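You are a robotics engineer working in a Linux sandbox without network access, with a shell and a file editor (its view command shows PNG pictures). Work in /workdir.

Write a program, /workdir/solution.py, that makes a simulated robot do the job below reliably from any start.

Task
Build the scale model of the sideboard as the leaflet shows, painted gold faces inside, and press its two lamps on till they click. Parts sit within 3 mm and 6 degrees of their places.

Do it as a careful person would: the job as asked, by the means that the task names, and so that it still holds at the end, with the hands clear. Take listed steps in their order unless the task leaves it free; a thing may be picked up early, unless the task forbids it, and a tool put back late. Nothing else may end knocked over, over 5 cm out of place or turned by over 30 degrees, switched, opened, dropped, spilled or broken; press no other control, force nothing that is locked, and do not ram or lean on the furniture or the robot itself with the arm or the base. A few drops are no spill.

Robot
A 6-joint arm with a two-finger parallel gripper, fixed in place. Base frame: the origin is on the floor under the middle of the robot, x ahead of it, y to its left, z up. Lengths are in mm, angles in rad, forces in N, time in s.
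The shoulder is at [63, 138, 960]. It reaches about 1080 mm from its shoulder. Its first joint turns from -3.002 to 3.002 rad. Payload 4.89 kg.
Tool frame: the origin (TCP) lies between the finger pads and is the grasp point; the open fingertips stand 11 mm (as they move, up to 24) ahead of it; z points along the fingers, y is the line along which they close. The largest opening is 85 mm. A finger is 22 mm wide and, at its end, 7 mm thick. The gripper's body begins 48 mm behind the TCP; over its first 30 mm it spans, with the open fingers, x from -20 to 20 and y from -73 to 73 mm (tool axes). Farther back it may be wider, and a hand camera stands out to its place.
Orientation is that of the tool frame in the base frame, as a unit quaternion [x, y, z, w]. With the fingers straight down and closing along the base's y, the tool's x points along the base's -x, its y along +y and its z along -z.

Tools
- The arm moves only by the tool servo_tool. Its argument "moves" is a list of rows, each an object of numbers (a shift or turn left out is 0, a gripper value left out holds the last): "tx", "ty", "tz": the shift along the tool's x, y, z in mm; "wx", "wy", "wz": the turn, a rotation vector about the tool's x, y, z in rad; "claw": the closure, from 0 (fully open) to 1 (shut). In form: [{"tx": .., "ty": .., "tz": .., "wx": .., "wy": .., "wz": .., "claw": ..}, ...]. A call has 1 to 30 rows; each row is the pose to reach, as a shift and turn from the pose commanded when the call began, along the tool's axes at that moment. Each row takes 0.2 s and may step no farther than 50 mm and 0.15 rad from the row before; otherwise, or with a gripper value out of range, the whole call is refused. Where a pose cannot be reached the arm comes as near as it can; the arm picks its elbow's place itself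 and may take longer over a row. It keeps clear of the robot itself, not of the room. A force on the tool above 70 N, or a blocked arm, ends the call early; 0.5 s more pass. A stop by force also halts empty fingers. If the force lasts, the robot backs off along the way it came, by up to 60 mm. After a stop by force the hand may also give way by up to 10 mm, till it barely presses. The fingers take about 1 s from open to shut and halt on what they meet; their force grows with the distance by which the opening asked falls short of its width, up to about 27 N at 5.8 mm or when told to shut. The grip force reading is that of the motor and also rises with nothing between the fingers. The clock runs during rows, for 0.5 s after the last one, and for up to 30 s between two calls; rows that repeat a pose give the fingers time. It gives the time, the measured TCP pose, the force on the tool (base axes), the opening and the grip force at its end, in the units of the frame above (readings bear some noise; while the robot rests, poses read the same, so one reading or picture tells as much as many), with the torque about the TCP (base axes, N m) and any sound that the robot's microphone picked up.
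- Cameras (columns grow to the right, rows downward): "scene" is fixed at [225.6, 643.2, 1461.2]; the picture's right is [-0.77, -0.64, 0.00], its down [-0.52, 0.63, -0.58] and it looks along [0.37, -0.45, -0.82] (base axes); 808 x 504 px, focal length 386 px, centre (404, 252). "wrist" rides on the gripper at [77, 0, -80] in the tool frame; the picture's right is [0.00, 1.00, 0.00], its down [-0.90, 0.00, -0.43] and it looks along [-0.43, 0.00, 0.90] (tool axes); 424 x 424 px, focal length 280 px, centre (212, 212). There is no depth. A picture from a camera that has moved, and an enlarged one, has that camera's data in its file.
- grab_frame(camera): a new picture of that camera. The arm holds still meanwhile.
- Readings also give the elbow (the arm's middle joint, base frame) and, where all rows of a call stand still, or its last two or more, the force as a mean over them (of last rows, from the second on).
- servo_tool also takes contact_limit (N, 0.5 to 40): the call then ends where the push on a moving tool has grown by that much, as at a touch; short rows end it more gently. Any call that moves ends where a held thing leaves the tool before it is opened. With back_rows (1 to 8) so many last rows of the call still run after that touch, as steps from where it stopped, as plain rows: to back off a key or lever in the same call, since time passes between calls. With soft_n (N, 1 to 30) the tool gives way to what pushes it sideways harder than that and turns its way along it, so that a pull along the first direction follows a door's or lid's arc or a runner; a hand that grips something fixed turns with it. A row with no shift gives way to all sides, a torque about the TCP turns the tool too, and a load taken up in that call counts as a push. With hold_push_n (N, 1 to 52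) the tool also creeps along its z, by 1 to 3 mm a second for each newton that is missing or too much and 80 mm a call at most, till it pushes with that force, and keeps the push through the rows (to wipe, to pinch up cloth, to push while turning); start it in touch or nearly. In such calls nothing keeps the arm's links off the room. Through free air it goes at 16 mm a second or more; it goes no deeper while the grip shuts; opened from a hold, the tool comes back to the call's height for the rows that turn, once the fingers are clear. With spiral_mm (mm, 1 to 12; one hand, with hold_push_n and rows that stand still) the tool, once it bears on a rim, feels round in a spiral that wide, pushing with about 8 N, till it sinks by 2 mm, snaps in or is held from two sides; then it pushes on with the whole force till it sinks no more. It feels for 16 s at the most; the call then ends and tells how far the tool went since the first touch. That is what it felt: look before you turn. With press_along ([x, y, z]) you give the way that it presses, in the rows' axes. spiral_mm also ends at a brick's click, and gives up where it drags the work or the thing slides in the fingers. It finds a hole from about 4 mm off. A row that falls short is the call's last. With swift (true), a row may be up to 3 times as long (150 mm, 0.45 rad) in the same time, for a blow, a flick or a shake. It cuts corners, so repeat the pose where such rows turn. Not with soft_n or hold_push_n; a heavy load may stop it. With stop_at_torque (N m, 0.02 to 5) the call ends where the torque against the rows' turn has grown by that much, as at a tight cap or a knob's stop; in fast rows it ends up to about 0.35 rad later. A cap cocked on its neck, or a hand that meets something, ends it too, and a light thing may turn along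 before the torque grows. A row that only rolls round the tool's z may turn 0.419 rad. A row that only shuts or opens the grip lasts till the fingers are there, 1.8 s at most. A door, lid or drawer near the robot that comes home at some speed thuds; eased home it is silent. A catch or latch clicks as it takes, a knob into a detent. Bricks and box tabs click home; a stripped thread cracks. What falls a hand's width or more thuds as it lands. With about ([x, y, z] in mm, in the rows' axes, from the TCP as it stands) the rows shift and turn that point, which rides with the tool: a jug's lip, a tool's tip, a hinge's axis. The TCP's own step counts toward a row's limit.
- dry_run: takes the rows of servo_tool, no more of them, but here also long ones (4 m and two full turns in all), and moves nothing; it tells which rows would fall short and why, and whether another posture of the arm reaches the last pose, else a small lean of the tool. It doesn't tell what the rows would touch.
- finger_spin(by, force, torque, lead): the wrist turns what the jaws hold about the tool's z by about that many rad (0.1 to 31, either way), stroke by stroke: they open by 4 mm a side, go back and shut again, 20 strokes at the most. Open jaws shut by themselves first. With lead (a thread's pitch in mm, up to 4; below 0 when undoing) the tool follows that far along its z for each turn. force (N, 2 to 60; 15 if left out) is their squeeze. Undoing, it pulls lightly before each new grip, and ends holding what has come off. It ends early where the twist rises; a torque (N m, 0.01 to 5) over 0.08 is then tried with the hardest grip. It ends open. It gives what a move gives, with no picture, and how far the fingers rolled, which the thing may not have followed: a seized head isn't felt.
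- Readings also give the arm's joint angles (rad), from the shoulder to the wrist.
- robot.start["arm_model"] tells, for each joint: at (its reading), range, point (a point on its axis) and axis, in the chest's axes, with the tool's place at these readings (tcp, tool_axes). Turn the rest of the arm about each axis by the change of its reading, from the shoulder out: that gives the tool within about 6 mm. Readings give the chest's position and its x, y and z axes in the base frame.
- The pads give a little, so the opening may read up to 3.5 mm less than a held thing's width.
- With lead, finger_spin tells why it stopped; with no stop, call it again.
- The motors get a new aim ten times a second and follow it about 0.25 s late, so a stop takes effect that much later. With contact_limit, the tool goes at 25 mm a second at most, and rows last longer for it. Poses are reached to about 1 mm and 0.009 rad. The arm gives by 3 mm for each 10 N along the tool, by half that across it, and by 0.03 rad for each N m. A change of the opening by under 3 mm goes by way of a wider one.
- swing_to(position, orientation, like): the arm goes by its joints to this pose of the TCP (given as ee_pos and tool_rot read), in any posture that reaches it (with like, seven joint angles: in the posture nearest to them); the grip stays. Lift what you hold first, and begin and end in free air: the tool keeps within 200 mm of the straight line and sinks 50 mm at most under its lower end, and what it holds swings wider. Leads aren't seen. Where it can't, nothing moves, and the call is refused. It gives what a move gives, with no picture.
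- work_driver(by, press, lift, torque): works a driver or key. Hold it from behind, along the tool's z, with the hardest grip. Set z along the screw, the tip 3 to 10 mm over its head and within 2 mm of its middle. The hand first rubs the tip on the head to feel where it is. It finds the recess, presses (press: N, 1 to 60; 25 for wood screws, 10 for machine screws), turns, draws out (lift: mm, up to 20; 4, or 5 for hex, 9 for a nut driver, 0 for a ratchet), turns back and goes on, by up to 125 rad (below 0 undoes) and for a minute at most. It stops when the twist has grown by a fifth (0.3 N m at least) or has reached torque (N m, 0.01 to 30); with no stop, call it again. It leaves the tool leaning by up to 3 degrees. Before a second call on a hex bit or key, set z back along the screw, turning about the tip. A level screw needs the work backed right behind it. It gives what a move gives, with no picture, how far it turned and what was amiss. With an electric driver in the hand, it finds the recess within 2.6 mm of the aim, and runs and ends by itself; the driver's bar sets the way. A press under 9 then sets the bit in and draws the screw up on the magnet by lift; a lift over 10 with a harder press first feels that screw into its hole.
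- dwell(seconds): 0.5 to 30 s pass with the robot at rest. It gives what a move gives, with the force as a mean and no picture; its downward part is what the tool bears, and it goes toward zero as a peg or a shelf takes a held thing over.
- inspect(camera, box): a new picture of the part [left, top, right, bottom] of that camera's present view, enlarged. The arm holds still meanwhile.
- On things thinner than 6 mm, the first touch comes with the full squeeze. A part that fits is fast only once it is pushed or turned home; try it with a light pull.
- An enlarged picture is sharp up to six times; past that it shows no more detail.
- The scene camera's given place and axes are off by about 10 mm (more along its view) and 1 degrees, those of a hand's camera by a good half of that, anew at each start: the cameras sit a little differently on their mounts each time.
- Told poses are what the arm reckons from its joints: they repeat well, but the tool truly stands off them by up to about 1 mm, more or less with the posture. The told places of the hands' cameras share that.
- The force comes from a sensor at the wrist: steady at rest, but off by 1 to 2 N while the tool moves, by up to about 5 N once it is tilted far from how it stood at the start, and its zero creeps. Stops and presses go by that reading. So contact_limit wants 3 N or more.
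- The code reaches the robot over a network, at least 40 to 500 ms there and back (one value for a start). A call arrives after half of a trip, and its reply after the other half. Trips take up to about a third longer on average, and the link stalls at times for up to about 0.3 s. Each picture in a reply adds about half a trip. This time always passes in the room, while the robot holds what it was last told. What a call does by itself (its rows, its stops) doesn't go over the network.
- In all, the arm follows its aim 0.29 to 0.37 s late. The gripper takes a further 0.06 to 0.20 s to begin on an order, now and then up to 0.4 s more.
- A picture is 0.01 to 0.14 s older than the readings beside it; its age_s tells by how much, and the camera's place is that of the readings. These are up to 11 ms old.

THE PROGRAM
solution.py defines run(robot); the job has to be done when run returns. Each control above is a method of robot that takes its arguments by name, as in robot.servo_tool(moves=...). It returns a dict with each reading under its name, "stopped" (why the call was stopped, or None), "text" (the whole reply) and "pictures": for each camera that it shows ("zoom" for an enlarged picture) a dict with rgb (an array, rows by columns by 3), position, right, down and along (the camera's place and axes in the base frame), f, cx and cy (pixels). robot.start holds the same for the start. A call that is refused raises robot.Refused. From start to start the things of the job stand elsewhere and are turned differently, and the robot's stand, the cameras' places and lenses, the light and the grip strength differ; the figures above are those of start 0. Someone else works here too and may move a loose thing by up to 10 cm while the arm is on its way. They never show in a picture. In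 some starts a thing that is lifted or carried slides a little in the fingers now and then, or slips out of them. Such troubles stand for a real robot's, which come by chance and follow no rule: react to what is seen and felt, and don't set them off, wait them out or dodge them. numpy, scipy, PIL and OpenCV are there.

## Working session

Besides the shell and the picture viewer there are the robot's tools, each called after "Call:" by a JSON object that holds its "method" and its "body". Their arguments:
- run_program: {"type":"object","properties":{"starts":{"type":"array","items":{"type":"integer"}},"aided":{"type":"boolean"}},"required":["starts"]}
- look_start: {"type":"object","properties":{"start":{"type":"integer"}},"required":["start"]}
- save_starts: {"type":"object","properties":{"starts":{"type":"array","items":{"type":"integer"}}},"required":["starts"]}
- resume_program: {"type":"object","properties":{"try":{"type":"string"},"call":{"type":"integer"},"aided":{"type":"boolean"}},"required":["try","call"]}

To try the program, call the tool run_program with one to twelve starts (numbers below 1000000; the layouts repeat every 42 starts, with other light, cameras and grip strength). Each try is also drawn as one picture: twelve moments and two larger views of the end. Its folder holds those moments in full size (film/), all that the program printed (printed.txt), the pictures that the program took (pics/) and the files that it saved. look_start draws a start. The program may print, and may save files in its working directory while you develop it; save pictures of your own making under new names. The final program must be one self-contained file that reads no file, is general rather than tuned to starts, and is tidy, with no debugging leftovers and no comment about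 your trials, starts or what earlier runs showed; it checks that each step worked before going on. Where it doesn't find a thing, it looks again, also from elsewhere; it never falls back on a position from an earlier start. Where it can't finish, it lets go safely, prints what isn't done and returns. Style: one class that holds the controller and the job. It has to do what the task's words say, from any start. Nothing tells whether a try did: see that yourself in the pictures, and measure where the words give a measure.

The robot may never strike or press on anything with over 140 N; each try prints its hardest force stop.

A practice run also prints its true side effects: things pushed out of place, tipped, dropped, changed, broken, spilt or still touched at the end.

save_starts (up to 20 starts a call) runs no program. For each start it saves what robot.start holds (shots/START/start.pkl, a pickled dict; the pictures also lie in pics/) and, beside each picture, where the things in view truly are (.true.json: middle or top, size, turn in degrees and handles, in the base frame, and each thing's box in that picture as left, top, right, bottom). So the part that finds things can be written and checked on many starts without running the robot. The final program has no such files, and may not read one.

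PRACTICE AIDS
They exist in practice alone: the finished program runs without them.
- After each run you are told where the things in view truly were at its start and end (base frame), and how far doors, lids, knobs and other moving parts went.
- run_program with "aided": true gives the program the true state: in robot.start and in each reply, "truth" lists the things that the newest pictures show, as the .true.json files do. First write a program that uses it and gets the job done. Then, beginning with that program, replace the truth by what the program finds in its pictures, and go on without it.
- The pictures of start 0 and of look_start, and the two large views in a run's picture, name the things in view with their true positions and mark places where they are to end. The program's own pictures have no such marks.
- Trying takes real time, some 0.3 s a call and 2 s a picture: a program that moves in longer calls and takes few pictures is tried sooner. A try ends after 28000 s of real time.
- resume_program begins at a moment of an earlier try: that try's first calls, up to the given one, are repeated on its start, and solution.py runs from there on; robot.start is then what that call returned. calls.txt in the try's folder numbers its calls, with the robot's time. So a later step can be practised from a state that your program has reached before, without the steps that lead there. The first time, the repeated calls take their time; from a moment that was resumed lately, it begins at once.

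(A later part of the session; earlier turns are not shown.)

```bash
cd /workdir && cat src/a_model.py src/b_arm.py
```

```text
"""Builds the scale model of the sideboard from its kit, in the leaflet's order.

Poses are 4 x 4 matrices in the robot's base frame; lengths are in mm. Every thing is a
few boxes. The same boxes serve to find it in the pictures and to keep the hand clear of it.
"""
import functools
import itertools
from types import SimpleNamespace

import cv2
import numpy as np
from scipy.ndimage import gaussian_filter1d
from scipy.optimize import least_squares
from scipy.spatial.transform import Rotation

X, Y, Z = np.eye(3)


def unit(v):
    return v / np.linalg.norm(v, axis=-1, keepdims=True)


def shift(x=0.0, y=0.0, z=0.0):
    pose = np.eye(4)
    pose[:3, 3] = x, y, z
    return pose


def turn(axis, degrees):
    pose = np.eye(4)
    pose[:3, :3] = Rotation.from_rotvec(np.radians(degrees) * axis).as_matrix()
    return pose


def frame(origin, x, z):
    """The pose with this origin and z axis whose x axis is nearest to x."""
    z = unit(z)
    x = unit(x - z * (x @ z))
    return np.vstack([np.column_stack([x, np.cross(z, x), z, origin]), [0, 0, 0, 1]])


def from_twist(twist):
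    """The pose of a shift (mm) and a rotation vector (rad)."""
    pose = shift(*twist[:3])
    pose[:3, :3] = Rotation.from_rotvec(twist[3:]).as_matrix()
    return pose


def to_twist(pose):
    return np.r_[pose[:3, 3], Rotation.from_matrix(pose[:3, :3]).as_rotvec()]


def inv(pose):
    return np.linalg.inv(pose)


def apply(pose, points):
    return np.asarray(points, float) @ pose[:3, :3].T + pose[:3, 3]


def box(xs, ys, zs, pose=np.eye(4)):
    """A box as (pose of its middle, half sizes). A single number stands for -n to n."""
    low, high = np.array([sorted((-s, s) if np.isscalar(s) else s) for s in (xs, ys, zs)], float).T
    return pose @ shift(*(low + high) / 2), (high - low) / 2


def drum(radius, zs):
    """An upright cylinder made of boxes."""
    return [box(0.98 * radius, 0.26 * radius, zs, turn(Z, a)) for a in range(0, 180, 30)]


def panel(width, tab):
    """A panel standing on its shoulder, tab below, gold face to +y."""
    return [box(width / 2, 2.5, (0, PANEL_HEIGHT)), box(tab / 2, 2.5, (-TAB, 0))]


def polygon(corners):
    corners = np.array(corners, float)
    return list(zip(corners, np.roll(corners, -1, 0)))


def rectangle(x, y, half_x, half_y, z):
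    return polygon([(x + i * half_x, y + j * half_y, z) for i, j in ((-1, -1), (1, -1), (1, 1), (-1, 1))])


def circle(radius, z, x=0.0):
    return polygon([(x + radius * np.cos(a), radius * np.sin(a), z) for a in np.radians(np.arange(0, 360, 10))])


def corners_of(pose, half):
    return apply(pose, half * np.array(list(itertools.product((-1, 1), repeat=3))))


def edges_of(boxes):
    pairs = [(i, i + bit) for i in range(8) for bit in (1, 2, 4) if not i & bit]
    return [(corners[i], corners[j]) for corners in itertools.starmap(corners_of, boxes) for i, j in pairs]


# ---- the kit
BENCH_HEIGHT = 740.0
DECK, PANEL_HEIGHT, TAB, LEDGE, RACK = 52.0, 62.0, 10.0, 26.0, 16.0
END_X, SIDE_Y, PEG_X, DOOR_XS = 125.4, 27.4, 93.0, (-96.3, -32.1, 32.1, 96.3)
LIP, PEG, SHADE, SHADE_TOP = 9.0, 7.0, 22.0, 88.0
DOORS = ("left door", "right door")
PANELS = ("divider", "end panel", "back panel") + DOORS
RACKS = ("door rack", "shelf board", "end rack", "back rack")
LEAFLET_LEAN = turn(X, -29.5)
SHAPES = {
    "base": [box(131.5, 33.5, (DECK - 12, DECK)), box(150, 55, (0, 15)), box(105, 25, (15, DECK - 12))],
    "divider": panel(49, 34) + [box(21, 7.5, (LEDGE - 5, LEDGE))],
    "end panel": panel(49, 34) + [box(21, (2.5, 7.5), (LEDGE - 5, LEDGE))],
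    "back panel": panel(256, 200),
    "left door": panel(63, 48) + [box((16, 27), (-4.5, -2.5), (55, 58.7))],
    "right door": panel(63, 48) + [box((-27, -16), (-4.5, -2.5), (55, 58.7))],
    "shelf": [box(59.5, 22.5, (0, 5))],
    "top": [box(129, 30, (0, 5)), box(122, 24, (-LIP, 0))]
           + [box((x - 2.3, x + 2.3), 2.3, (5, 5 + PEG)) for x in (-PEG_X, PEG_X)],
    "lamp": drum(SHADE, (60, SHADE_TOP)) + drum(10, (0, 10)) + [box(4, 4, (10, 60))],
    "door rack": [box(105, 59.5, (0, RACK))],
    "end rack": [box(84.5, 35, (0, RACK))],
    "back rack": [box(134, 18, (0, RACK))],
    "shelf board": [box(89, 64.5, (0, 6))],
    "leaflet": [box(210, (0, 2), (0, 303), LEAFLET_LEAN), box(210, (105, 185), (0, 180))],
    "bench": [box(2000, 2000, (-100, 0))],
}
LINES = {kind: edges_of(boxes) for kind, boxes in SHAPES.items()} | {
    "base": rectangle(0, 0, 150, 55, 15) + rectangle(0, 0, 131.5, 33.5, DECK)
            + rectangle(-62.75, 0, 59.15, 23.6, DECK + 0.3) + rectangle(62.75, 0, 59.15, 23.6, DECK + 0.3),
    "leaflet": polygon(apply(LEAFLET_LEAN, [(-210, 0, 0), (210, 0, 0), (210, 0, 303), (-210, 0, 303)])),
    "lamp": circle(SHADE, SHADE_TOP) + circle(SHADE, 60) + circle(10, 0),
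}
RACK_SLOTS = {"door rack": ("left door", 4, [(33, -40, 0), (-65, -40, 0), (-33, 40, 0), (65, 40, 0)]),
              "end rack": ("end panel", 2, [(-62.5, 0, 90), (0, 0, 90), (62.5, 0, 90)]),
              "back rack": ("back panel", 1, [(0, 0, 0)])}


def spots(xs, ys, zs):
    return np.array(list(itertools.product(*(np.atleast_1d(s) for s in (xs, ys, zs)))), float)


def faces(width, outside):
    xs, zs = np.linspace(-0.35, 0.35, 5) * width, (8, 14, 34, 42, 48)
    return [("gold", Y, spots(xs, 2.5, zs)), (outside, -Y, spots(xs, -2.5, zs))]


def lying(width, *paints):
    """How a panel shows from above when it lies on one face or the other."""
    return [(paint, width, PANEL_HEIGHT, 10, turn(X, side) @ shift(0, -np.sign(side) * 2.5, -PANEL_HEIGHT / 2))
            for paint, side in zip(paints, (90, -90))]


# The paints on each thing: which way each faces, and spots that show it.
PAINTS = {
    "divider": faces(49, "gold") + [("wood", side * Y, spots((-10, -5, 0, 5, 10), side * 2.5, (-4, -6))) for side in (1, -1)],
    "end panel": faces(49, "green"),
    "back panel": faces(256, "green"),
    "left door": faces(63, "green") + [("warm", -Y, spots((18, 20, 21.5, 23, 25), -4.5, 57))],
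    "right door": faces(63, "green") + [("warm", -Y, spots((-18, -20, -21.5, -23, -25), -4.5, 57))],
    "shelf": [("gold", Z, spots(np.linspace(-50, 50, 7), (-15, 0, 15), 5))],
    "top": [("sheen", Z, spots(np.linspace(-120, 120, 9), (-20, 20), 5))],
    "lamp": [("cream", Z, spots((-12, 0, 12), (-12, 12), SHADE_TOP))],
}
# How each thing shows from above: a patch's paint, length, breadth and height, and the thing's pose from it.
PATCHES = {
    "base": [("warm on green", 244, 47, DECK, shift(z=-DECK))],
    "door rack": [("coloured", 210, 119, RACK, shift(z=-RACK))],
    "end rack": [("coloured", 169, 70, RACK, shift(z=-RACK))],
    "back rack": [("coloured", 268, 50, RACK, shift(0, -7, -RACK))],
    "shelf board": [("coloured", 178, 129, 6, shift(z=-6))],
    "shelf": [("gold", 119, 45, 20, shift(z=-5))],
    "top": [("sheen", 258, 60, LIP + 5, shift(z=-5))],
    "lamp": [("cream", 39, 39, SHADE_TOP, shift(z=-SHADE_TOP))],
    "divider": lying(49, "gold"),
    "end panel": lying(49, "gold", "sheen"),
    "back panel": lying(256, "gold", "sheen"),
    "left door": lying(63, "gold", "sheen"),
    "right door": lying(63, "gold", "sheen"),
}
# The leaflet's steps: each part and its place on the base, whose front is to -y.
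STEPS = [("divider", shift(0, 0, DECK) @ turn(Z, 90))]
STEPS += [("end panel", shift(side * END_X, 0, DECK) @ turn(Z, side * 90)) for side in (-1, 1)]
STEPS += [("shelf", shift(side * END_X / 2, 0, DECK + LEDGE)) for side in (-1, 1)]
STEPS += [("back panel", shift(0, SIDE_Y, DECK) @ turn(Z, 180))]
STEPS += [(kind, shift(x, -SIDE_Y, DECK)) for first, kind in enumerate(DOORS) for x in DOOR_XS[first::2]]
STEPS += [("top", shift(0, 0, DECK + PANEL_HEIGHT))]
STEPS += [("lamp", shift(x, 0, DECK + PANEL_HEIGHT + 5)) for x in (PEG_X, -PEG_X)]
# The way by which a part comes in, as poses from its place; the first is where the hand takes aim.
FROM_OUTSIDE = [shift(0, -8, TAB + 6), shift(0, -0.4, TAB + 6)]
ENTRIES = {"divider": [shift(z=TAB + 5)], "end panel": [shift(z=TAB + 5)], "back panel": FROM_OUTSIDE,
           "left door": FROM_OUTSIDE, "right door": FROM_OUTSIDE, "top": [shift(z=LIP + 5)], "lamp": [shift(z=PEG + 4)],
           "shelf": [shift(z=z) @ turn(Y, tilt) for z, tilt in ((60, 18), (23, 18), (16.5, 12), (10, 6), (4, 0))]}
# The turns about its upright axis that leave a part as it was.
SPINS = {"divider": (0, 180), "shelf": (0, 180), "top": (0, 180), "lamp": tuple(range(0, 360, 45))}


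@functools.cache
def outline(kind):
    """Points along the edges that pictures show of a thing, and the edges' directions there."""
    starts, ends = np.array(LINES[kind]).transpose(1, 0, 2)
    lengths = np.linalg.norm(ends - starts, axis=1)
    counts = np.maximum(np.ceil(lengths * 400 / lengths.sum()), np.clip(lengths // 1.6, 1, 3)).astype(int)
    index = np.repeat(np.arange(len(counts)), counts)
    along = np.concatenate([(np.arange(count) + 0.5) / count for count in counts])
    return starts[index] + along[:, None] * (ends - starts)[index], unit(ends - starts)[index]


# ---- the robot
SHOULDER = np.array([60.0, 0.0, 960.0])
UPPER_ARM, FOREARM, SIDE_OFFSET, WRIST_OFFSET, HAND_LENGTH = 425.0, 392.0, 127.0, 100.0, 242.0
JOINT_LOW = np.array([-2.8, -1.0, 0.3, -0.6, 0.68, -2.95])
JOINT_HIGH = np.array([2.8, 1.7, 2.65, 4.3, 2.46, 2.95])
OPEN, SPARE_WIDTH, STAND_OFF = 85.3, 12.0, 42.0
CAMERA_MOUNT = frame([77.0, 0.0, -79.5], Y, np.array([-0.4303, 0.0, 0.9027]))


def finger_tip(width):
    """How far the fingertips stand ahead of the TCP at this opening."""
    return np.sqrt(57.5 ** 2 - (width / 2 - 5.7) ** 2) - 33.0


def hand_boxes(width):
    """The hand in the tool frame: first the two pads and their backs, then the rest."""
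    h, tip = width / 2, finger_tip(width)
    pairs = [(11, (h, h + 7.5), (tip - 38, tip)),
             (7, (h + 7.5, h + 14), (tip - 42, tip - 6.5)),
             (13.5, (h, h + 33), (tip - 60, tip - 39)),
             (19.5, (min(h + 2, 10), max(h + 34, 58)), (-70, tip - 58)),
             (13.5, (10, 72), (-95, -62))]
    boxes = [box(x, (side * y[0], side * y[1]), z) for x, y, z in pairs for side in (-1, 1)]
    return boxes + [box(20, 43, (-105, -48)), box(36, 36, (-200, -100)), box((-56, -32), 14, (-124, -83)),
                    box((36, 72), 8, (-128, -104)), box((63, 104), 18, (-124, -78))]


@functools.cache
def holds(kind):
    """The ways to grip a part: its width there, the tool's pose in the part's frame, and a cost."""
    def middle(width, point, across, lean, aside=0.0):
        pose = frame(point, np.cross(across, -Z), -Z) @ shift(aside) @ turn(Y, lean)
        return SimpleNamespace(width=width, pose=pose @ shift(z=11 - finger_tip(width)), cost=abs(lean) / 8)

    def corner(width, point, across, lean, inward, cost):
        pose = frame(point, np.cross(across, -Z), -Z) @ turn(Y, lean)
        aside = -11 * np.sign(round(pose[:3, 0] @ inward, 6))
        return SimpleNamespace(width=width, pose=pose @ shift(aside, 0, -finger_tip(width)), cost=cost)

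    ways, signs = [], (1, -1)
    if kind in PANELS:
        ways += [middle(5, (PANEL_HEIGHT - 11) * Z, side * Y, lean, 42 * (kind == "back panel"))
                 for side in signs for lean in (0, 9, -9, 18, -18, 27, -27)]
    if kind in PANELS and kind != "back panel":
        for side, way, lean, height, past in itertools.product(signs, signs, (38, 44, 50, 57, 65, 78, 90, 105, 120),
                                                               (36, 48, 24), (2.5, 0.8, -0.8)):
            inward = side * way * Y
            ways.append(corner(2 * SHAPES[kind][0][1][0], (2.5 + past) * inward + height * Z, side * X, way * lean,
                               inward, 6 + abs(height - 36) / 10 - 0.7 * past))
    if kind == "shelf":
        ways += [corner(45, [x, 0, -past], side * Y, lean, -Z, abs(lean) / 8 + abs(x) / 10 - 0.5 * past)
                 for side in signs for lean in (0, 12, -12, 22, -22) for x in (0, 20, -20) for past in (6, -0.8)]
    if kind == "top":
        ways += [corner(60, [-side * x, 0, -past], side * Y, 0, -Z, abs(x - 32) / 16 - past)
                 for side in signs for x in (32, 0, 60) for past in (5, -0.8)]
    if kind == "lamp":
        ways += [middle(2 * SHADE, (SHADE_TOP - 14) * Z, apply(turn(Z, spin), Y), lean)
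                 for spin in range(0, 360, 15) for lean in (0, 12, -12, 25, -25, 45, -45, 60, -60, 90, -90)]
    return sorted(ways, key=lambda way: way.cost)


class Trouble(Exception):
    """A step did not work out."""


class SideboardBuilder:
    """Drives the arm, keeps a model of the bench and does the job."""

    def __init__(self, robot):
        self.robot = robot
        self.things = []
        self.held = None
        self.hold = None
        self.grasp = None
        self.mount_error = np.eye(4)
        self.white = {}
        self.snapped = False
        self.random = np.random.default_rng(0)
        self.reading_bias = np.zeros(3)
        self.take_reading(robot.start)
        self.tool = self.measured
        self.whole_view = self.make_view(robot.start["pictures"]["wrist"], "wrist")
        self.bench = self.add("bench", shift(z=BENCH_HEIGHT))
        self.base = None
        self.built = []
        self.slots = []
        self.bare_spots = []

    # ------------------------------------------------------------------ world model

    def add(self, kind, pose):
        thing = SimpleNamespace(kind=kind, pose=pose, taken_from=pose, sure=False)
        self.things.append(thing)
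        return thing

    def of_kind(self, *kinds):
        return [thing for thing in self.things if thing.kind in kinds]

    @staticmethod
    def boxes_of(things):
        return [(thing.pose @ pose, half) for thing in things for pose, half in SHAPES[thing.kind]]

    @staticmethod
    def middle(thing):
        return apply(thing.pose, SHAPES[thing.kind][0][0][:3, 3])

    def others(self, *left_out):
        return [thing for thing in self.things if all(thing is not other for other in left_out)]

    @staticmethod
    def skin(boxes, spacing):
        """Points all over the surfaces of boxes."""
        points = []
        for pose, half in boxes:
            axes = [np.linspace(-h, h, int(np.ceil(2 * h / spacing)) + 1) for h in half]
            grid = np.stack(np.meshgrid(*axes), -1).reshape(-1, 3)
            points.append(apply(pose, grid[(np.abs(grid) > half - 1e-6).any(1)]))
        return np.concatenate(points)

    @staticmethod
    def distance(points, boxes, enough=40.0):
        """Each point's signed distance to the nearest box, up to `enough`."""
        nearest = np.full(len(points), enough)
        low, high = points.min(0) - enough, points.max(0) + enough
        for pose, half in boxes:
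            span = np.abs(pose[:3, :3]) @ half
            if (pose[:3, 3] - span < high).all() and (pose[:3, 3] + span > low).all():
                out = np.abs((points - pose[:3, 3]) @ pose[:3, :3]) - half
                gap = np.sqrt((np.maximum(out, 0) ** 2).sum(1)) + np.minimum(out.max(1), 0)
                nearest = np.minimum(nearest, gap)
        return nearest

    @functools.cache
    def hand_cloud(self, width):
        """Points of the hand in the tool frame, and the margin that each wants."""
        boxes = hand_boxes(width)
        fine, coarse = self.skin(boxes[:4], 4.5), self.skin(boxes[4:], 12)
        return np.concatenate([fine, coarse]), np.r_[np.zeros(len(fine)), np.full(len(coarse), 5.0)]

    def loaded_cloud(self, width):
        points, margins = self.hand_cloud(round(width))
        if not self.held:
            return points, margins
        load = apply(self.grasp, self.skin(SHAPES[self.held.kind], 5))
        return np.concatenate([points, load]), np.r_[margins, np.zeros(len(load))]

    def clearance(self, tool, cloud, boxes):
        """The least room that the hand and the wrist have at this tool pose."""
        points, margins = cloud
        wrist = tool[:3, 3] - HAND_LENGTH * tool[:3, 2]
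        first = self.first_joint(wrist)
        side = np.array([-np.sin(first), np.cos(first), 0])
        second = wrist + WRIST_OFFSET * unit(np.cross(side, tool[:3, 2]))
        housings = np.array([wrist, (wrist + second) / 2, second, second - SIDE_OFFSET * side])
        return min((self.distance(apply(tool, points), boxes) - margins).min(),
                   self.distance(housings, boxes, 120.0).min() - 75)

    # ------------------------------------------------------------------ kinematics

    @staticmethod
    def first_joint(wrist):
        x, y, _ = wrist - SHOULDER
        return np.arctan2(y, x) - np.arcsin(min(1.0, SIDE_OFFSET / np.hypot(x, y)))

    def joints_for(self, tool):
        """The six joint angles of a tool pose; a stretched arm if it is out of reach."""
        x, z = tool[:3, 0], tool[:3, 2]
        wrist = tool[:3, 3] - HAND_LENGTH * z
        first = self.first_joint(wrist)
        ahead, side = turn(Z, np.degrees(first))[:3, :2].T
        fifth_axis = unit(np.cross(side, z))
        fourth = wrist + WRIST_OFFSET * fifth_axis - SHOULDER
        out, up = fourth @ ahead, fourth[2]
        bend = (out ** 2 + up ** 2 - UPPER_ARM ** 2 - FOREARM ** 2) / (2 * UPPER_ARM * FOREARM)
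        elbow = np.arccos(np.clip(bend, -1, 1))
        lean = np.arctan2(out, up) - np.arctan2(FOREARM * np.sin(elbow), UPPER_ARM + FOREARM * np.cos(elbow))
        pitch = np.arctan2(fifth_axis[2], -fifth_axis @ ahead)
        roll = np.arctan2(np.cross(fifth_axis, x) @ z, fifth_axis @ x)
        return np.array([first, lean, elbow, lean + elbow - pitch, np.arccos(np.clip(z @ side, -1, 1)), roll])

    @staticmethod
    def tool_for(joints):
        q = np.degrees(joints)
        return (shift(*SHOULDER) @ turn(Z, q[0]) @ turn(Y, q[1]) @ shift(0, SIDE_OFFSET, UPPER_ARM)
                @ turn(Y, q[2]) @ shift(z=FOREARM) @ turn(Y, -q[3]) @ shift(WRIST_OFFSET)
                @ turn(X, 90 - q[4]) @ turn(Y, 180) @ turn(Z, q[5]) @ shift(z=HAND_LENGTH))

    def reach_margin(self, *tools):
        """How far (rad) the joints stay inside their comfortable ranges at these poses."""
        joints = np.array([self.joints_for(tool) for tool in tools])
        return np.minimum(joints - JOINT_LOW, JOINT_HIGH - joints).min()

    @staticmethod
    def outward(point):
        """The level direction away from the robot at a point."""
        return unit((point - SHOULDER) * [1, 1, 0])

    # ------------------------------------------------------------------ motion

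    def take_reading(self, reading):
        self.reading = reading
        self.width = reading["width"]
        self.measured = shift(*(np.array(reading["ee_pos"]) + self.reading_bias))
        self.measured[:3, :3] = Rotation.from_quat(reading["tool_rot"]).as_matrix()

    def set_tool(self, tool):
        self.tool = tool
        if self.held:
            self.held.pose = tool @ self.grasp

    def send(self, poses, width=None, **options):
        """One servo call through these poses. Returns why it stopped early, or None."""
        names = ("tx", "ty", "tz", "wx", "wy", "wz")
        rows = [dict(zip(names, map(float, to_twist(inv(self.tool) @ pose)))) for pose in poses]
        if width is not None:
            for row in rows:
                row["claw"] = float(np.clip(1 - width / OPEN, 0, 1))
        try:
            self.take_reading(self.robot.servo_tool(moves=rows, **options))
        except self.robot.Refused as refusal:
            raise Trouble(f"a move was refused: {refusal}") from refusal
        self.snapped |= any(sound in str(self.reading.get("heard")) for sound in ("snap", "click"))
        stopped = self.reading["stopped"]
        if not stopped and "out of reach" in self.reading["text"]:
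            stopped = "out of reach"
        astray = np.linalg.norm(self.measured[:3, 3] - poses[-1][:3, 3]) > 4
        self.set_tool(self.measured if stopped or astray else poses[-1])
        if self.held and width is None and self.width < self.hold.width - 3.5:
            part, self.held = self.held, None
            part.sure = False
            if np.linalg.norm((part.pose - part.taken_from)[:2, 3]) < 15:
                part.pose = part.taken_from
            raise Trouble(f"the {part.kind} slipped out of the fingers")
        return stopped

    @staticmethod
    def between(start, goal, step, angle=0.11):
        """Evenly spaced poses along the straight way, ending with the goal."""
        twist = to_twist(inv(start) @ goal)
        count = int(np.ceil(max(np.linalg.norm(twist[:3]) / step, np.linalg.norm(twist[3:]) / angle, 0.1)))
        return [start @ from_twist(twist * i / count) for i in range(1, count + 1)]

    def follow(self, poses, width=None, **options):
        """Runs through closely spaced poses, in as many calls as that takes."""
        while poses:
            turned = [np.linalg.norm(to_twist(inv(self.tool) @ pose)[3:]) > 1.6 for pose in poses[:30]]
            count = turned.index(True) if any(turned) else 30
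            first = self.between(self.tool, poses[0], 48, 0.14)
            stopped = self.send(first + poses[1:count + 1 - len(first)], width, **options)
            if stopped:
                return stopped
            poses = poses[max(1, count + 1 - len(first)):]
        return None

    def slide(self, goal, step=25, width=None, **options):
        return self.follow(self.between(self.tool, goal, step), width, **options)

    def feel(self, goal, limit):
        """Slides to the goal in the arm's own smallest steps (1 mm, half a degree) and stops at a touch."""
        point = self.grasp[:3, 3] if self.held else np.zeros(3)
        move, half_degree = inv(self.tool) @ goal, np.radians(0.5)
        twist = np.r_[np.zeros(3), np.round(to_twist(move)[3:] / half_degree) * half_degree]
        twist[:3] = np.round(apply(move, point) - apply(from_twist(twist), point))
        return self.slide(self.tool @ from_twist(twist), 5, contact_limit=limit) if twist.any() else None

    def set_width(self, width):
        self.send([self.tool], width)

    def route(self, start, goal, height, pull):
        """Up from the start, over by the joints, down to the goal."""
        corners = [shift(*(Z * (height - pose[2, 3]) - pull * self.outward(pose[:3, 3]))) @ pose
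                   for pose in (start, goal)]
        if self.reach_margin(*corners) < -0.05:
            return None
        first, last = (self.joints_for(corner) for corner in corners)
        for count in range(1, 120):
            over = [self.tool_for(first + (last - first) * i / count) for i in range(count + 1)]
            if all(len(self.between(a, b, 40)) == 1 for a, b in zip(over, over[1:])):
                break
        poses = self.between(start, corners[0], 30) + over[1:] + self.between(corners[1], goal, 25)
        return [pose for before, pose in zip([start] + poses, poses) if not np.allclose(before, pose, atol=1e-3)]

    def travel(self, goal, width=None):
        """Takes the hand and its load to the goal along the lowest route with room to spare."""
        boxes = self.boxes_of(self.others(self.held))
        cloud = self.loaded_cloud(max(self.width, width or 0))
        ends = [(pose[:3, 3], self.clearance(pose, cloud, boxes)) for pose in (self.tool, goal)]
        height = max(self.tool[2, 3], goal[2, 3])
        if np.linalg.norm((goal - self.tool)[:2, 3]) > 40:
            hanging = min((cloud[0] @ pose[2, :3]).min() for pose in (self.tool, goal))
            height = max(height, self.bench.pose[2, 3] + SHADE_TOP + 12 - hanging)
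        best, best_spare = None, -np.inf
        for rise, pull in itertools.product((0, 35, 70, 120, 190), (0, 50, 110)):
            poses = self.route(self.tool, goal, height + rise, pull)
            if poses is None:
                continue
            spare = 0.0
            for before, pose in zip([self.tool] + poses, poses):
                for probe in self.between(before, pose, 20):
                    wanted = min([22] + [room - 2 + 0.15 * np.linalg.norm(probe[:3, 3] - end) for end, room in ends])
                    spare = min(spare, self.clearance(probe, cloud, boxes) - wanted)
                if spare < best_spare:
                    break
            if spare > best_spare:
                best, best_spare = poses, spare
            if spare >= 0:
                break
        if best is None or best_spare < -15:
            raise Trouble("no free way for the hand")
        stopped = self.follow(best or [goal], width)
        if stopped:
            raise Trouble(f"the arm was stopped on its way: {stopped}")
```

```bash
cd /workdir && cat src/c_eyes.py src/d_fit.py
```

```text
    # ------------------------------------------------------------------ pictures

    def make_view(self, picture, camera):
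        told = frame(picture["position"], np.array(picture["right"]), np.array(picture["along"]))
        return SimpleNamespace(rgb=picture["rgb"].astype(np.float32), told=told, camera=camera, width=self.width,
                               f=picture["f"], centre=np.array([picture["cx"], picture["cy"]]) - 0.5)

    def eye(self, view):
        """The camera's true pose for a view."""
        return view.told @ self.mount_error if view.camera == "wrist" else view.told

    @staticmethod
    def project(view, eye, points):
        local = (points - eye[:3, 3]) @ eye[:3, :3]
        return view.centre + view.f * local[..., :2] / np.maximum(local[..., 2:], 1.0)

    def around(self, thing, border):
        """The corners of a thing's boxes, grown by a border."""
        return np.concatenate([corners_of(pose, half + border) for pose, half in self.boxes_of([thing])])

    def shoot(self, points=None):
        """A picture of the hand camera; enlarged round these points, if any are given."""
        size = len(self.whole_view.rgb)
        half = size / 2
        if points is not None:
            pixels = np.clip(self.project(self.whole_view, self.tool @ CAMERA_MOUNT @ self.mount_error, points), 0, size)
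            half = np.clip(np.ptp(pixels, axis=0).max() / 2, size / 10, size / 2)
        if half > 0.45 * size:
            picture = self.robot.grab_frame(camera="wrist")["pictures"]["wrist"]
        else:
            middle = np.clip((pixels.min(0) + pixels.max(0)) / 2, half, size - half)
            area = [int(edge) for edge in np.r_[middle - half, middle + half]]
            picture = self.robot.inspect(camera="wrist", box=area)["pictures"]["zoom"]
        view = self.make_view(picture, "wrist")
        self.set_tool(view.told @ inv(CAMERA_MOUNT))
        self.reading_bias = self.tool[:3, 3] - np.array(self.reading["ee_pos"])
        self.measured = self.tool
        return view

    @staticmethod
    def hidden(origin, points, boxes, slack=0.3):
        """Which points lie in or behind a box, seen from the origin."""
        blocked = np.zeros(len(points), bool)
        for pose, half in boxes:
            start = (origin - pose[:3, 3]) @ pose[:3, :3]
            way = (points - origin) @ pose[:3, :3]
            way[np.abs(way) < 1e-9] = 1e-9
            a, b = (slack - half - start) / way, (half - slack - start) / way
            enter, leave = np.minimum(a, b).max(1), np.maximum(a, b).min(1)
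            blocked |= (enter < leave) & (enter < 1) & (leave > 0)
        return blocked

    def hand_in_view(self, view):
        """The boxes of the hand that may cover a part of the picture."""
        if view.camera != "wrist":
            return []
        tool = view.told @ inv(CAMERA_MOUNT)
        return [(tool @ pose, half) for pose, half in hand_boxes(view.width)[:11]]

    def viewpoint(self, target, distance, heading, tilt, rise=8):
        """The tool pose whose camera sees the target from this heading and tilt (degrees off upright).

        The target then lies `rise` degrees above the picture's middle, clear of the fingers.
        """
        along = np.sin(np.radians(tilt)) * heading - np.cos(np.radians(tilt)) * Z
        camera = frame(target - distance * along, np.cross(heading, -Z), along) @ turn(X, -rise)
        return camera @ inv(CAMERA_MOUNT @ self.mount_error)

    def go_to_see(self, target, distance, heading=None, tilt=22, of=None, floor=0):
        """Goes to the free viewpoint nearest to the one asked for, at least `floor` over the bench."""
        heading = self.outward(target) if heading is None else heading
        boxes = self.boxes_of(self.others(self.held))
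        screens = self.boxes_of(self.others(self.held, self.bench, of)) if of else []
        cloud = self.loaded_cloud(self.width if self.held else OPEN)
        choices = itertools.product((0, 20, -20, 45, -45, 75, -75, 110, -110, 180),
                                    (0, 10, -10, -20, 20, 30, 40), (1, 1.2, 1.5, 1.9))
        for swing, lean, scale in sorted(choices, key=lambda c: abs(c[0]) / 2 + abs(c[1]) + 50 * c[2]):
            tool = self.viewpoint(target, distance * scale, apply(turn(Z, swing), heading), tilt + lean)
            if (tool[2, 3] > BENCH_HEIGHT + floor and self.reach_margin(tool) > 0.05
                    and not self.hidden((tool @ CAMERA_MOUNT)[:3, 3], target[None], screens, 2)[0]
                    and self.clearance(tool, cloud, boxes) > 25):
                return self.travel(tool, None if self.held else OPEN)
        raise Trouble("no place to look from")

    # ------------------------------------------------------------------ finding things by colour

    def colours(self, view):
        """Maps of redness, yellowness and brightness against the bench's grey."""
        if not hasattr(view, "colours"):
            level = np.log(cv2.GaussianBlur(view.rgb, (0, 0), 0.7) + 8)
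            maps = np.dstack([level[..., 0] - level[..., 1], level[..., 1] - level[..., 2], level[..., 1]])
            lit = maps[maps[..., 2] > np.percentile(maps[..., 2], 40)]
            dull = lit[lit[:, 1] < np.percentile(lit[:, 1], 60)]
            grey = np.median(dull, axis=0)
            grey[:2] = self.white.get(view.camera, grey[:2])
            view.grey, view.colours = grey, (maps - grey).astype(np.float32)
        return view.colours

    def paint_map(self, view, paint):
        """How much each pixel looks like a paint, from 0 to 1."""
        def ramp(values, none, full):
            return np.clip((values - none) / (full - none), 0, 1)

        red, yellow, light = cv2.split(self.colours(view))
        warm = ramp(yellow + red, 0.12, 0.26) * ramp(red, 0.0, 0.07)
        gold = warm * ramp(yellow - 2 * red, -0.02, 0.06)
        green = ramp(red, 0.03, -0.04) * ramp(yellow - 2 * red, 0.03, 0.12)
        return {"warm": warm, "gold": gold, "wood": warm - gold, "green": green, "warm on green": warm - green,
                "coloured": np.maximum(warm, green), "sheen": np.maximum(green, ramp(red, -0.01, -0.035)),
                "cream": ramp(light, 0.05, 0.2) * ramp(yellow, 0.0, 0.035) * ramp(yellow, 0.16, 0.1),
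                "bare": ramp(np.abs(light), 0.35, 0.25) * ramp(np.hypot(red, yellow), 0.04, 0.025),
                "paper": ramp(light, 0.02, 0.14) * ramp(np.abs(yellow), 0.06, 0.03)}[paint]

    def likeness(self, thing, views):
        """How well the paints that the views show on a thing agree with its kind, from 0 to 1."""
        shares = []
        for paint, normal, points in PAINTS.get(thing.kind, []):
            values = []
            for view in views:
                squarely = unit(apply(inv(thing.pose), self.eye(view)[:3, 3]) - points) @ normal > 0.35
                shown = apply(thing.pose, points[self.in_sight(view, thing, points) & squarely])
                columns, rows = np.round(self.project(view, self.eye(view), shown)).astype(int).T
                values.extend(self.paint_map(view, paint)[rows, columns] if len(shown) else [])
            if len(values) > 2:
                shares.append(np.mean(values))
        return float(np.mean(shares)) if shares else 1.0

    def plan_view(self, views, paint, grid, height, without=()):
        """A paint's map of the level plane at this height over the bench, as the views agree on it."""
        points = np.dstack([grid[0], grid[1], np.full(grid[0].shape, self.bench.pose[2, 3] + height)])
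        layers = []
        for view in views:
            eye = self.eye(view)
            picture = self.paint_map(view, paint).copy()
            cover = np.zeros(picture.shape, np.uint8)
            for pose, half in self.hand_in_view(view) + self.boxes_of(without):
                corners = np.clip(self.project(view, eye, corners_of(pose, half + 2)), -9000, 9000)
                cv2.fillConvexPoly(cover, cv2.convexHull(corners.astype(np.int32)), 1)
            picture[cover > 0] = np.nan
            pixels = self.project(view, eye, points).astype(np.float32)
            layers.append(cv2.remap(picture, pixels[..., 0], pixels[..., 1], cv2.INTER_LINEAR, borderValue=np.nan))
        layers = np.sort(layers, axis=0)
        seen = np.isfinite(layers).sum(0)
        return np.take_along_axis(layers, (np.maximum(seen - 1, 0) // 2)[None], 0)[0]

    @staticmethod
    def match_patch(plan, grid, length, breadth, count):
        """The poses of the best patches of this size in a plan view that have less paint all round them."""
        cell, ring = grid[0][0, 1] - grid[0][0, 0], max(10, breadth / 8)
        seen = np.isfinite(plan).astype(np.float32)
        plan = np.nan_to_num(plan).astype(np.float32)
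        reach = int(np.hypot(length / 2 + ring, breadth / 2 + ring) / cell) + 1
        dx, dy = np.meshgrid(*[np.arange(-reach, reach + 1) * cell] * 2)
        yaws, scores = np.arange(0, 180, 4 if length > 150 else 9), []
        for c, s in zip(np.cos(np.radians(yaws)), np.sin(np.radians(yaws))):
            x, y = np.abs(c * dx + s * dy) - length / 2, np.abs(c * dy - s * dx) - breadth / 2
            zones = [(x < 0) & (y < 0), (x > 0) & (x < ring) & (y < 0), (y > 0) & (y < ring) & (x < 0)]
            kernels = [(zone / zone.sum()).astype(np.float32) for zone in zones]
            inside, ends, sides = (cv2.filter2D(plan, -1, k, borderType=cv2.BORDER_CONSTANT)
                                   / np.maximum(cv2.filter2D(seen, -1, k, borderType=cv2.BORDER_CONSTANT), 0.7)
                                   for k in kernels)
            scores.append(inside - (ends + sides) / 2)
        scores, found = np.array(scores), []
        while len(found) < count and scores.max() > 0.2:
            layer, row, column = np.unravel_index(np.argmax(scores), scores.shape)
            found.append(shift(grid[0][row, column], grid[1][row, column]) @ turn(Z, yaws[layer]))
            near = np.hypot(grid[0] - grid[0][row, column], grid[1] - grid[1][row, column]) < 0.6 * breadth
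            alike = np.abs((yaws - yaws[layer] + 90) % 180 - 90) < (50 if length != breadth else 180)
            scores[alike[:, None, None] & near] = 0
        return found

    @staticmethod
    def grid_round(middle, half, cell):
        steps = np.arange(-half, half + cell / 2, cell)
        return np.meshgrid(middle[0] + steps, middle[1] + steps)

    # ------------------------------------------------------------------ fitting things to their edges

    @staticmethod
    def edge_maps(view, blur):
        """For twelve directions, how surely an edge runs through each pixel, smeared by `blur` pixels."""
        if not hasattr(view, "edges"):
            smooth = cv2.GaussianBlur(view.rgb, (0, 0), 0.9)
            light = smooth.mean(2, keepdims=True) + 50
            gx, gy = (cv2.Sobel(smooth, -1, i, 1 - i) / (8 * light) for i in (1, 0))
            xx, xy, yy = (gx * gx).sum(2), (gx * gy).sum(2), (gy * gy).sum(2)
            ceiling = cv2.dilate(xx + yy, np.ones((3, 3))) + 4 * np.median(xx + yy) + 0.018 ** 2
            angles = np.radians(np.arange(12, dtype=np.float32) * 15)
            across = [xx * np.cos(a) ** 2 + xy * np.sin(2 * a) + yy * np.sin(a) ** 2 for a in angles]
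            view.edges = {0: np.dstack([np.maximum(6 * power - 5 * (xx + yy), 0) / ceiling for power in across])}
        if blur not in view.edges:
            view.edges[blur] = cv2.GaussianBlur(view.edges[0], (0, 0), blur)
        return view.edges[blur]

    def in_sight(self, view, thing, points):
        """Which of these points of a thing a view shows."""
        eye, world = self.eye(view), apply(thing.pose, points)
        pixels = self.project(view, eye, world)
        shown = ((pixels > 3) & (pixels < np.array(view.rgb.shape[1::-1]) - 4)).all(1)
        shown &= (world - eye[:3, 3]) @ eye[:3, 2] > 20
        for boxes, slack in ((self.boxes_of([thing]), 0.3), (self.boxes_of(self.others(thing)), 1.0),
                             (self.hand_in_view(view), -0.3)):
            shown[shown] = ~self.hidden(eye[:3, 3], world[shown], boxes, slack)
        return shown

    def seen_edges(self, view, thing):
        """The thing's edge points that a view shows, their pixels and the edges' normals there."""
        points, directions = outline(thing.kind)
        shown = self.in_sight(view, thing, points)
        points, directions = points[shown], directions[shown]
        here, there = (self.project(view, self.eye(view), apply(thing.pose, p)) for p in (points, points + directions))
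        return points, here, unit(there - here + 1e-9)[:, ::-1] * [-1, 1]

    def edge_offsets(self, view, pixels, normals, reach):
        """How far along its normal the nearest clear edge is from each pixel; NaN where there is none."""
        steps = np.arange(-reach - 1.5, reach + 1.6, 0.25)
        spots = pixels[:, None] + steps[:, None] * normals[:, None]
        sideways = (normals[:, ::-1] * [-1, 1])[:, None]
        profile = np.mean([cv2.remap(view.rgb, (spots + aside * sideways).astype(np.float32), None, cv2.INTER_LINEAR,
                                     borderMode=cv2.BORDER_REPLICATE) for aside in (-2, -1, 0, 1, 2)], axis=0)
        slope = 4 * np.linalg.norm(gaussian_filter1d(profile, 2.5, axis=1, order=1, mode="nearest"), axis=2)
        before, middle, after = slope[:, 5:-7], slope[:, 6:-6], slope[:, 7:-5]
        steps = steps[6:-6]
        clear = (middle >= before) & (middle > after) & (middle > 0.016 * (profile.mean((1, 2))[:, None] + 50))
        best = np.argmax(clear * np.sqrt(middle) * np.exp(-(steps / reach) ** 2), axis=1)
        before, middle, after, clear = (a[np.arange(len(best)), best] for a in (before, middle, after, clear))
        nudge = 0.125 * (before - after) / np.minimum(before - 2 * middle + after, -1e-6)
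        return np.where(clear, steps[best] + nudge, np.nan)

    def agreement(self, things, views):
        """The share of these things' edges in sight that the pictures bear out."""
        scores = [np.zeros(12)]
        for view, thing in itertools.product(views, things):
            _, pixels, normals = self.seen_edges(view, thing)
            columns, rows = np.round(pixels).astype(int).T
            scores.append(np.minimum(self.edge_maps(view, 0)[rows, columns, self.direction_bin(normals)] / 0.5, 1))
        return float(np.concatenate(scores).mean())

    @staticmethod
    def direction_bin(normals):
        return np.round(np.degrees(np.arctan2(normals[..., 1], normals[..., 0])) / 15).astype(int) % 12

    @staticmethod
    def rarity(normals):
        """Weights that let a few edge points count against many that all run another way."""
        alike = (np.abs(normals @ normals.T) > 0.9).mean(1)
        return np.minimum(0.5 / alike, 4) ** 0.75

    def scan(self, things, views, spread, about, tries):
        """The twist, in units of the spread, at which the things' edges lie best on those in the pictures."""
        sights = []
        for view, thing in itertools.product(views, things):
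            points, _, normals = self.seen_edges(view, thing)
            if len(points):
                weights = np.cumsum(self.rarity(normals))
                some = np.searchsorted(weights, np.linspace(0, weights[-1], min(len(points), 40 + 120 // len(views))))
                sights.append((view, apply(inv(about) @ thing.pose, points[some]), self.direction_bin(normals[some])))
        guesses = self.random.uniform(-1, 1, (tries, 6))
        guesses[0] = 0
        for scatter in (0.15, 0.09, 0.05, 0.03, 0.02):
            twists = guesses * spread
            turns = Rotation.from_rotvec(twists[:, 3:]).as_matrix().transpose(0, 2, 1)
            scores = np.zeros(len(guesses))
            for view, points, bins in sights:
                eye = inv(about) @ self.eye(view)
                pixels = self.project(view, eye, points @ turns + twists[:, None, :3])
                smear = scatter * spread[:3].max() * view.f / np.linalg.norm(eye[:3, 3])
                maps = self.edge_maps(view, 0.7 * 2 ** int(np.clip(np.log2(smear + 1e-9), 0, 3)))
                pixels = np.clip(np.round(pixels), 0, np.array(maps.shape[1::-1]) - 1).astype(int)
                scores += maps[pixels[..., 1], pixels[..., 0], bins].sum(1)
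            elite = guesses[np.argsort(-scores * (1 - 0.02 * (guesses ** 2).sum(1)))[:tries // 40]]
            brood = np.repeat(elite, 14, axis=0)
            guesses = np.vstack([elite, np.clip(brood + self.random.normal(0, scatter, brood.shape), -1, 1)])
        return guesses[0]

    def fit(self, things, views, spread, about=None, tries=1600, mount_spread=None):
        """Moves things as one onto their edges in the pictures and returns how well they then agree.

        The spread tells how far off they may be: three shifts (mm) and three turns (degrees) in the
        frame `about`. With a mount_spread, the hand camera's error is fitted along with them.
        """
        if about is None:
            about = frame(self.middle(things[0]), things[0].pose[:3, 0] + 1e-6 * Y, Z)
        spread = np.r_[spread, [] if mount_spread is None else mount_spread]
        spread = spread * np.resize(np.repeat([1, np.pi / 180], 3), len(spread))
        starts, mount = [inv(about) @ thing.pose for thing in things], self.mount_error
        guess = np.zeros(len(spread))

        def move(scaled):
            twists = scaled * spread
            moved = about @ from_twist(twists[:6])
            for thing, start in zip(things, starts):
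                thing.pose = moved @ start
            if mount_spread is not None:
                self.mount_error = mount @ from_twist(twists[6:])

        def misses(scaled, sights):
            move(scaled)
            return np.concatenate([((self.project(view, self.eye(view), apply(thing.pose, points)) - found)
                                    * normals).sum(1) for view, thing, points, found, normals in sights])

        if tries:
            guess[:6] = self.scan(things, views, spread[:6], about, tries)
        for reach in (3, 2.5, 2, 1.5, 1.5):
            move(guess)
            sights = []
            for view, thing in itertools.product(views, things):
                points, pixels, normals = self.seen_edges(view, thing)
                if len(points):
                    offsets = self.edge_offsets(view, pixels, normals, reach)
                    ok = np.isfinite(offsets)
                    sights.append((view, thing, points[ok], (pixels + offsets[:, None] * normals)[ok], normals[ok]))
            if not sights:
                break
            miss = misses(guess, sights)
            slopes = np.column_stack([(misses(guess + step, sights) - miss) / 0.01 for step in 0.01 * np.eye(len(guess))])
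            step = np.zeros(len(guess))
            for _ in range(4):
                weighted = slopes.T / (1 + ((miss + slopes @ step) / (reach / 3)) ** 2)
                step = -np.linalg.solve(weighted @ slopes + 6 * np.eye(len(guess)), weighted @ miss + 6 * guess)
            guess += step
        move(guess)
        return self.agreement(things, views)
```

```bash
cd /workdir && cat src/e_survey.py
```

```text
    # ------------------------------------------------------------------ the first look round

    def calibrate(self, views):
        """Finds how the hand camera really sits on its mount, from views of the base."""
        start, corners = self.base.pose, np.array(LINES["base"])[:, 0]
        sights = []
        for view in views:
            self.base.pose = start
            if self.fit([self.base], [view], (20, 20, 20, 1.5, 1.5, 2), tries=4000) > 0.6:
                sights.append((view, self.project(view, self.eye(view), apply(self.base.pose, corners))))
        if len(sights) < 4:
            raise Trouble("the base is not seen clearly enough")

        def misses(values):
            self.base.pose = start @ shift(*values[:3]) @ turn(Z, values[3])
            self.mount_error = from_twist(values[4:] / [1, 1, 1, 200, 200, 200])
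            return np.ravel([self.project(view, self.eye(view), apply(self.base.pose, corners)) - pixels
                             for view, pixels in sights])

        misses(least_squares(misses, np.zeros(10), loss="soft_l1").x)
        score = self.fit([self.base], views, (3, 3, 3, 0.01, 0.01, 1), tries=0, mount_spread=(3, 3, 3, 1, 1, 1))
        self.bench.pose = shift(z=self.base.pose[2, 3])
        return score

    @staticmethod
    def variants(thing):
        """The kinds and poses that could be mistaken for this one."""
        if thing.kind not in PANELS:
            return [(thing.kind, thing.pose)]
        turns = [np.eye(4)] + [turn(Z, 180)] * (thing.kind != "divider")
        if thing.pose[2, 2] < 0.7:
            turns += [flip @ turn(Y, 180) for flip in turns]
        return [(kind, thing.pose @ shift(z=PANEL_HEIGHT / 2) @ flip @ shift(z=-PANEL_HEIGHT / 2))
                for kind in (DOORS if thing.kind in DOORS else [thing.kind]) for flip in turns]

    def identify(self, thing, views, spread, variants=None):
        """Fits each variant of a thing, keeps the best and returns its score for edges and paint together."""
        results = []
        for thing.kind, thing.pose in variants or self.variants(thing):
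            score = self.fit([thing], views, spread) * (0.5 + 0.5 * self.likeness(thing, views))
            results.append((score, thing.kind, thing.pose))
        score, thing.kind, thing.pose = max(results, key=lambda result: result[0])
        return score

    def search(self, thing, views, grid, spread, count=3):
        """Looks all over the grid for a thing, moves it to the likeliest place and returns its score."""
        known = [other for other in self.others(thing, self.bench) if other.kind not in RACKS or thing.kind in RACKS]
        guesses = []
        for paint, length, breadth, height, pose in PATCHES[thing.kind]:
            plan = self.plan_view(views, paint, grid, height, known)
            for patch in self.match_patch(plan, grid, length, breadth, count):
                if patch[:3, 1] @ self.outward(patch[:3, 3]) < 0:
                    patch = patch @ turn(Z, 180)
                guesses += [(thing.kind, shift(z=self.bench.pose[2, 3] + height) @ patch @ turn(Z, yaw) @ pose)
                            for yaw in ((0, 180) if thing.kind in PANELS else (0,))]
        return self.identify(thing, views, spread, guesses) if guesses else 0.0

    def find_leaflet(self, views, grid):
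        """The leaflet's foot is the long straight side that the largest patch of paper turns to the robot."""
        paper = (self.plan_view(views, "paper", grid, 5, [self.base]) > 0.6).astype(np.uint8)
        _, labels, stats, _ = cv2.connectedComponentsWithStats(cv2.morphologyEx(paper, cv2.MORPH_CLOSE, np.ones((7, 7))))
        if len(stats) < 2:
            return
        patch = labels == 1 + np.argmax(stats[1:, cv2.CC_STAT_AREA])
        points = np.column_stack([grid[0][patch], grid[1][patch], np.full(patch.sum(), self.bench.pose[2, 3])])
        feet = []
        for yaw in range(-45, 46, 2):
            axes = frame(np.zeros(3), np.cross(self.outward(points.mean(0)), Z), Z) @ turn(Z, yaw)
            x, y, z = apply(inv(axes), points).T
            front = np.percentile(y, 0.5)
            foot = x[y < front + 30]
            feet.append((len(foot), [axes @ shift(middle, front, z[0]) for middle in (foot.min() + 210, foot.max() - 210)]))
        guesses = [("leaflet", pose) for _, poses in sorted(feet, key=lambda foot: -foot[0])[:3] for pose in poses]
        self.identify(self.add(*guesses[0]), views, (30, 20, 1, 1, 0.5, 5), guesses)

    def look_down(self, target, heading=None, tilt=10):
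        """A wide picture from high above the bench."""
        self.go_to_see(target, 435 / np.cos(np.radians(tilt)), heading, tilt, floor=320)
        return self.shoot()

    def find_base(self):
        """Finds the base from high above: first where the fixed camera suggests, then all along the bench."""
        scene = self.make_view(self.robot.start["pictures"]["scene"], "scene")
        grid = self.grid_round(SHOULDER + 200 * X, 900, 5)
        paint, length, breadth, height, _ = PATCHES["base"][0]
        hints = self.match_patch(self.plan_view([scene], paint, grid, height), grid, length, breadth, 2)
        places = [hint[:3, 3] for hint in hints] + [apply(turn(Z, yaw), 700 * X) for yaw in (0, 30, 60, -30, 90, -60)]
        base = SimpleNamespace(kind="base", pose=np.eye(4))
        for place in places:
            place = np.r_[place[:2], BENCH_HEIGHT]
            try:
                view = self.look_down(place)
            except Trouble:
                continue
            if self.search(base, [view], self.grid_round(place, 330, 4), (15, 15, 15, 0.01, 0.01, 4)) > 0.7:
                self.base = self.add("base", base.pose)
                return view
        raise Trouble("the base is not to be seen")

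    def survey(self):
        """Finds the base, calibrates the hand camera on it and maps the rest of the bench."""
        self.bench.pose = shift(z=BENCH_HEIGHT - 20)
        self.set_width(OPEN)
        views = [self.find_base()]
        origin, close = self.base.pose, []
        for swing, tilt in ((0, 8), (85, 28), (85, -2), (0, 45), (-85, -2), (-85, 28)):
            self.go_to_see(self.middle(self.base), 260, apply(turn(Z, swing), origin[:3, 1]), tilt, self.base, floor=170)
            close.append(self.shoot())
        self.calibrate(close)
        self.built = [self.base]
        origin = self.base.pose
        for x, y, tilt in ((280, -20, 10), (280, 220, 32), (0, 220, 32), (-320, 220, 32), (-320, -20, 10)):
            views.append(self.look_down(apply(origin, [x, y, 0]), origin[:3, 1], tilt))
        self.white["wrist"] = np.median([view.grey[:2] for view in views if self.colours(view) is not None], axis=0)
        grid = self.grid_round(origin[:3, 3], 580, 4)
        self.find_leaflet(views, grid)
        for kind in RACKS:
            if self.search(self.add(kind, np.eye(4)), views, grid, (12, 12, 1, 0.1, 0.1, 5)) < 0.45:
                self.things.pop()
        for rack in self.of_kind(*RACK_SLOTS):
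            self.read_rack(rack)
        for kind in ("shelf", "top", "lamp", "divider", "end panel", "back panel") + DOORS:
            while len(self.of_kind(kind)) < sum(step == kind for step, _ in STEPS):
                part = self.add(kind, shift(z=-1000))
                part.sure = self.search(part, views, grid, self.spread(kind, True)) > 0.55 and kind not in PANELS
        bare = np.nan_to_num(self.plan_view(views, "bare", grid, 0)).astype(np.float32)
        free = cv2.blur(bare, (27, 27))[::8, ::8] > 0.96
        self.bare_spots = [np.array([x, y, origin[2, 3]]) for x, y in zip(*(g[::8, ::8][free] for g in grid))]

    @staticmethod
    def spread(kind, resting):
        """How far a part may be from a rough guess: resting level on something, or lying any old how."""
        if resting and kind not in PANELS:
            return 10, 10, 1.5, 1, 1, 0.1 if kind == "lamp" else 7
        return 10, 10, 9, 10, 7, 10

    def read_rack(self, rack):
        """Finds which panels stand in a rack's slots, and which way round."""
        kind, count, places = RACK_SLOTS[rack.kind]
        views = []
        for swing in (-55, 55) if kind == "end panel" else (0,):
            self.go_to_see(self.middle(rack) + 35 * Z, 250, apply(turn(Z, swing), self.base.pose[:3, 1]), 45, rack)
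            views.append(self.shoot())
        slots = [rack.pose @ shift(x, y, RACK) @ turn(Z, yaw) for x, y, yaw in places]
        panels = [self.add(kind, slot) for slot in slots]
        scores = [self.identify(part, views, (5, 3, 0.3, 0.3, 0.3, 2)) for part in panels]
        for rank, index in enumerate(np.argsort(scores)[::-1]):
            if rank < count and scores[index] > 0.35:
                panels[index].sure = True
                slots[index] = panels[index].pose
            else:
                self.things = self.others(panels[index])
        self.slots += [(rack, slot) for slot in slots]
```

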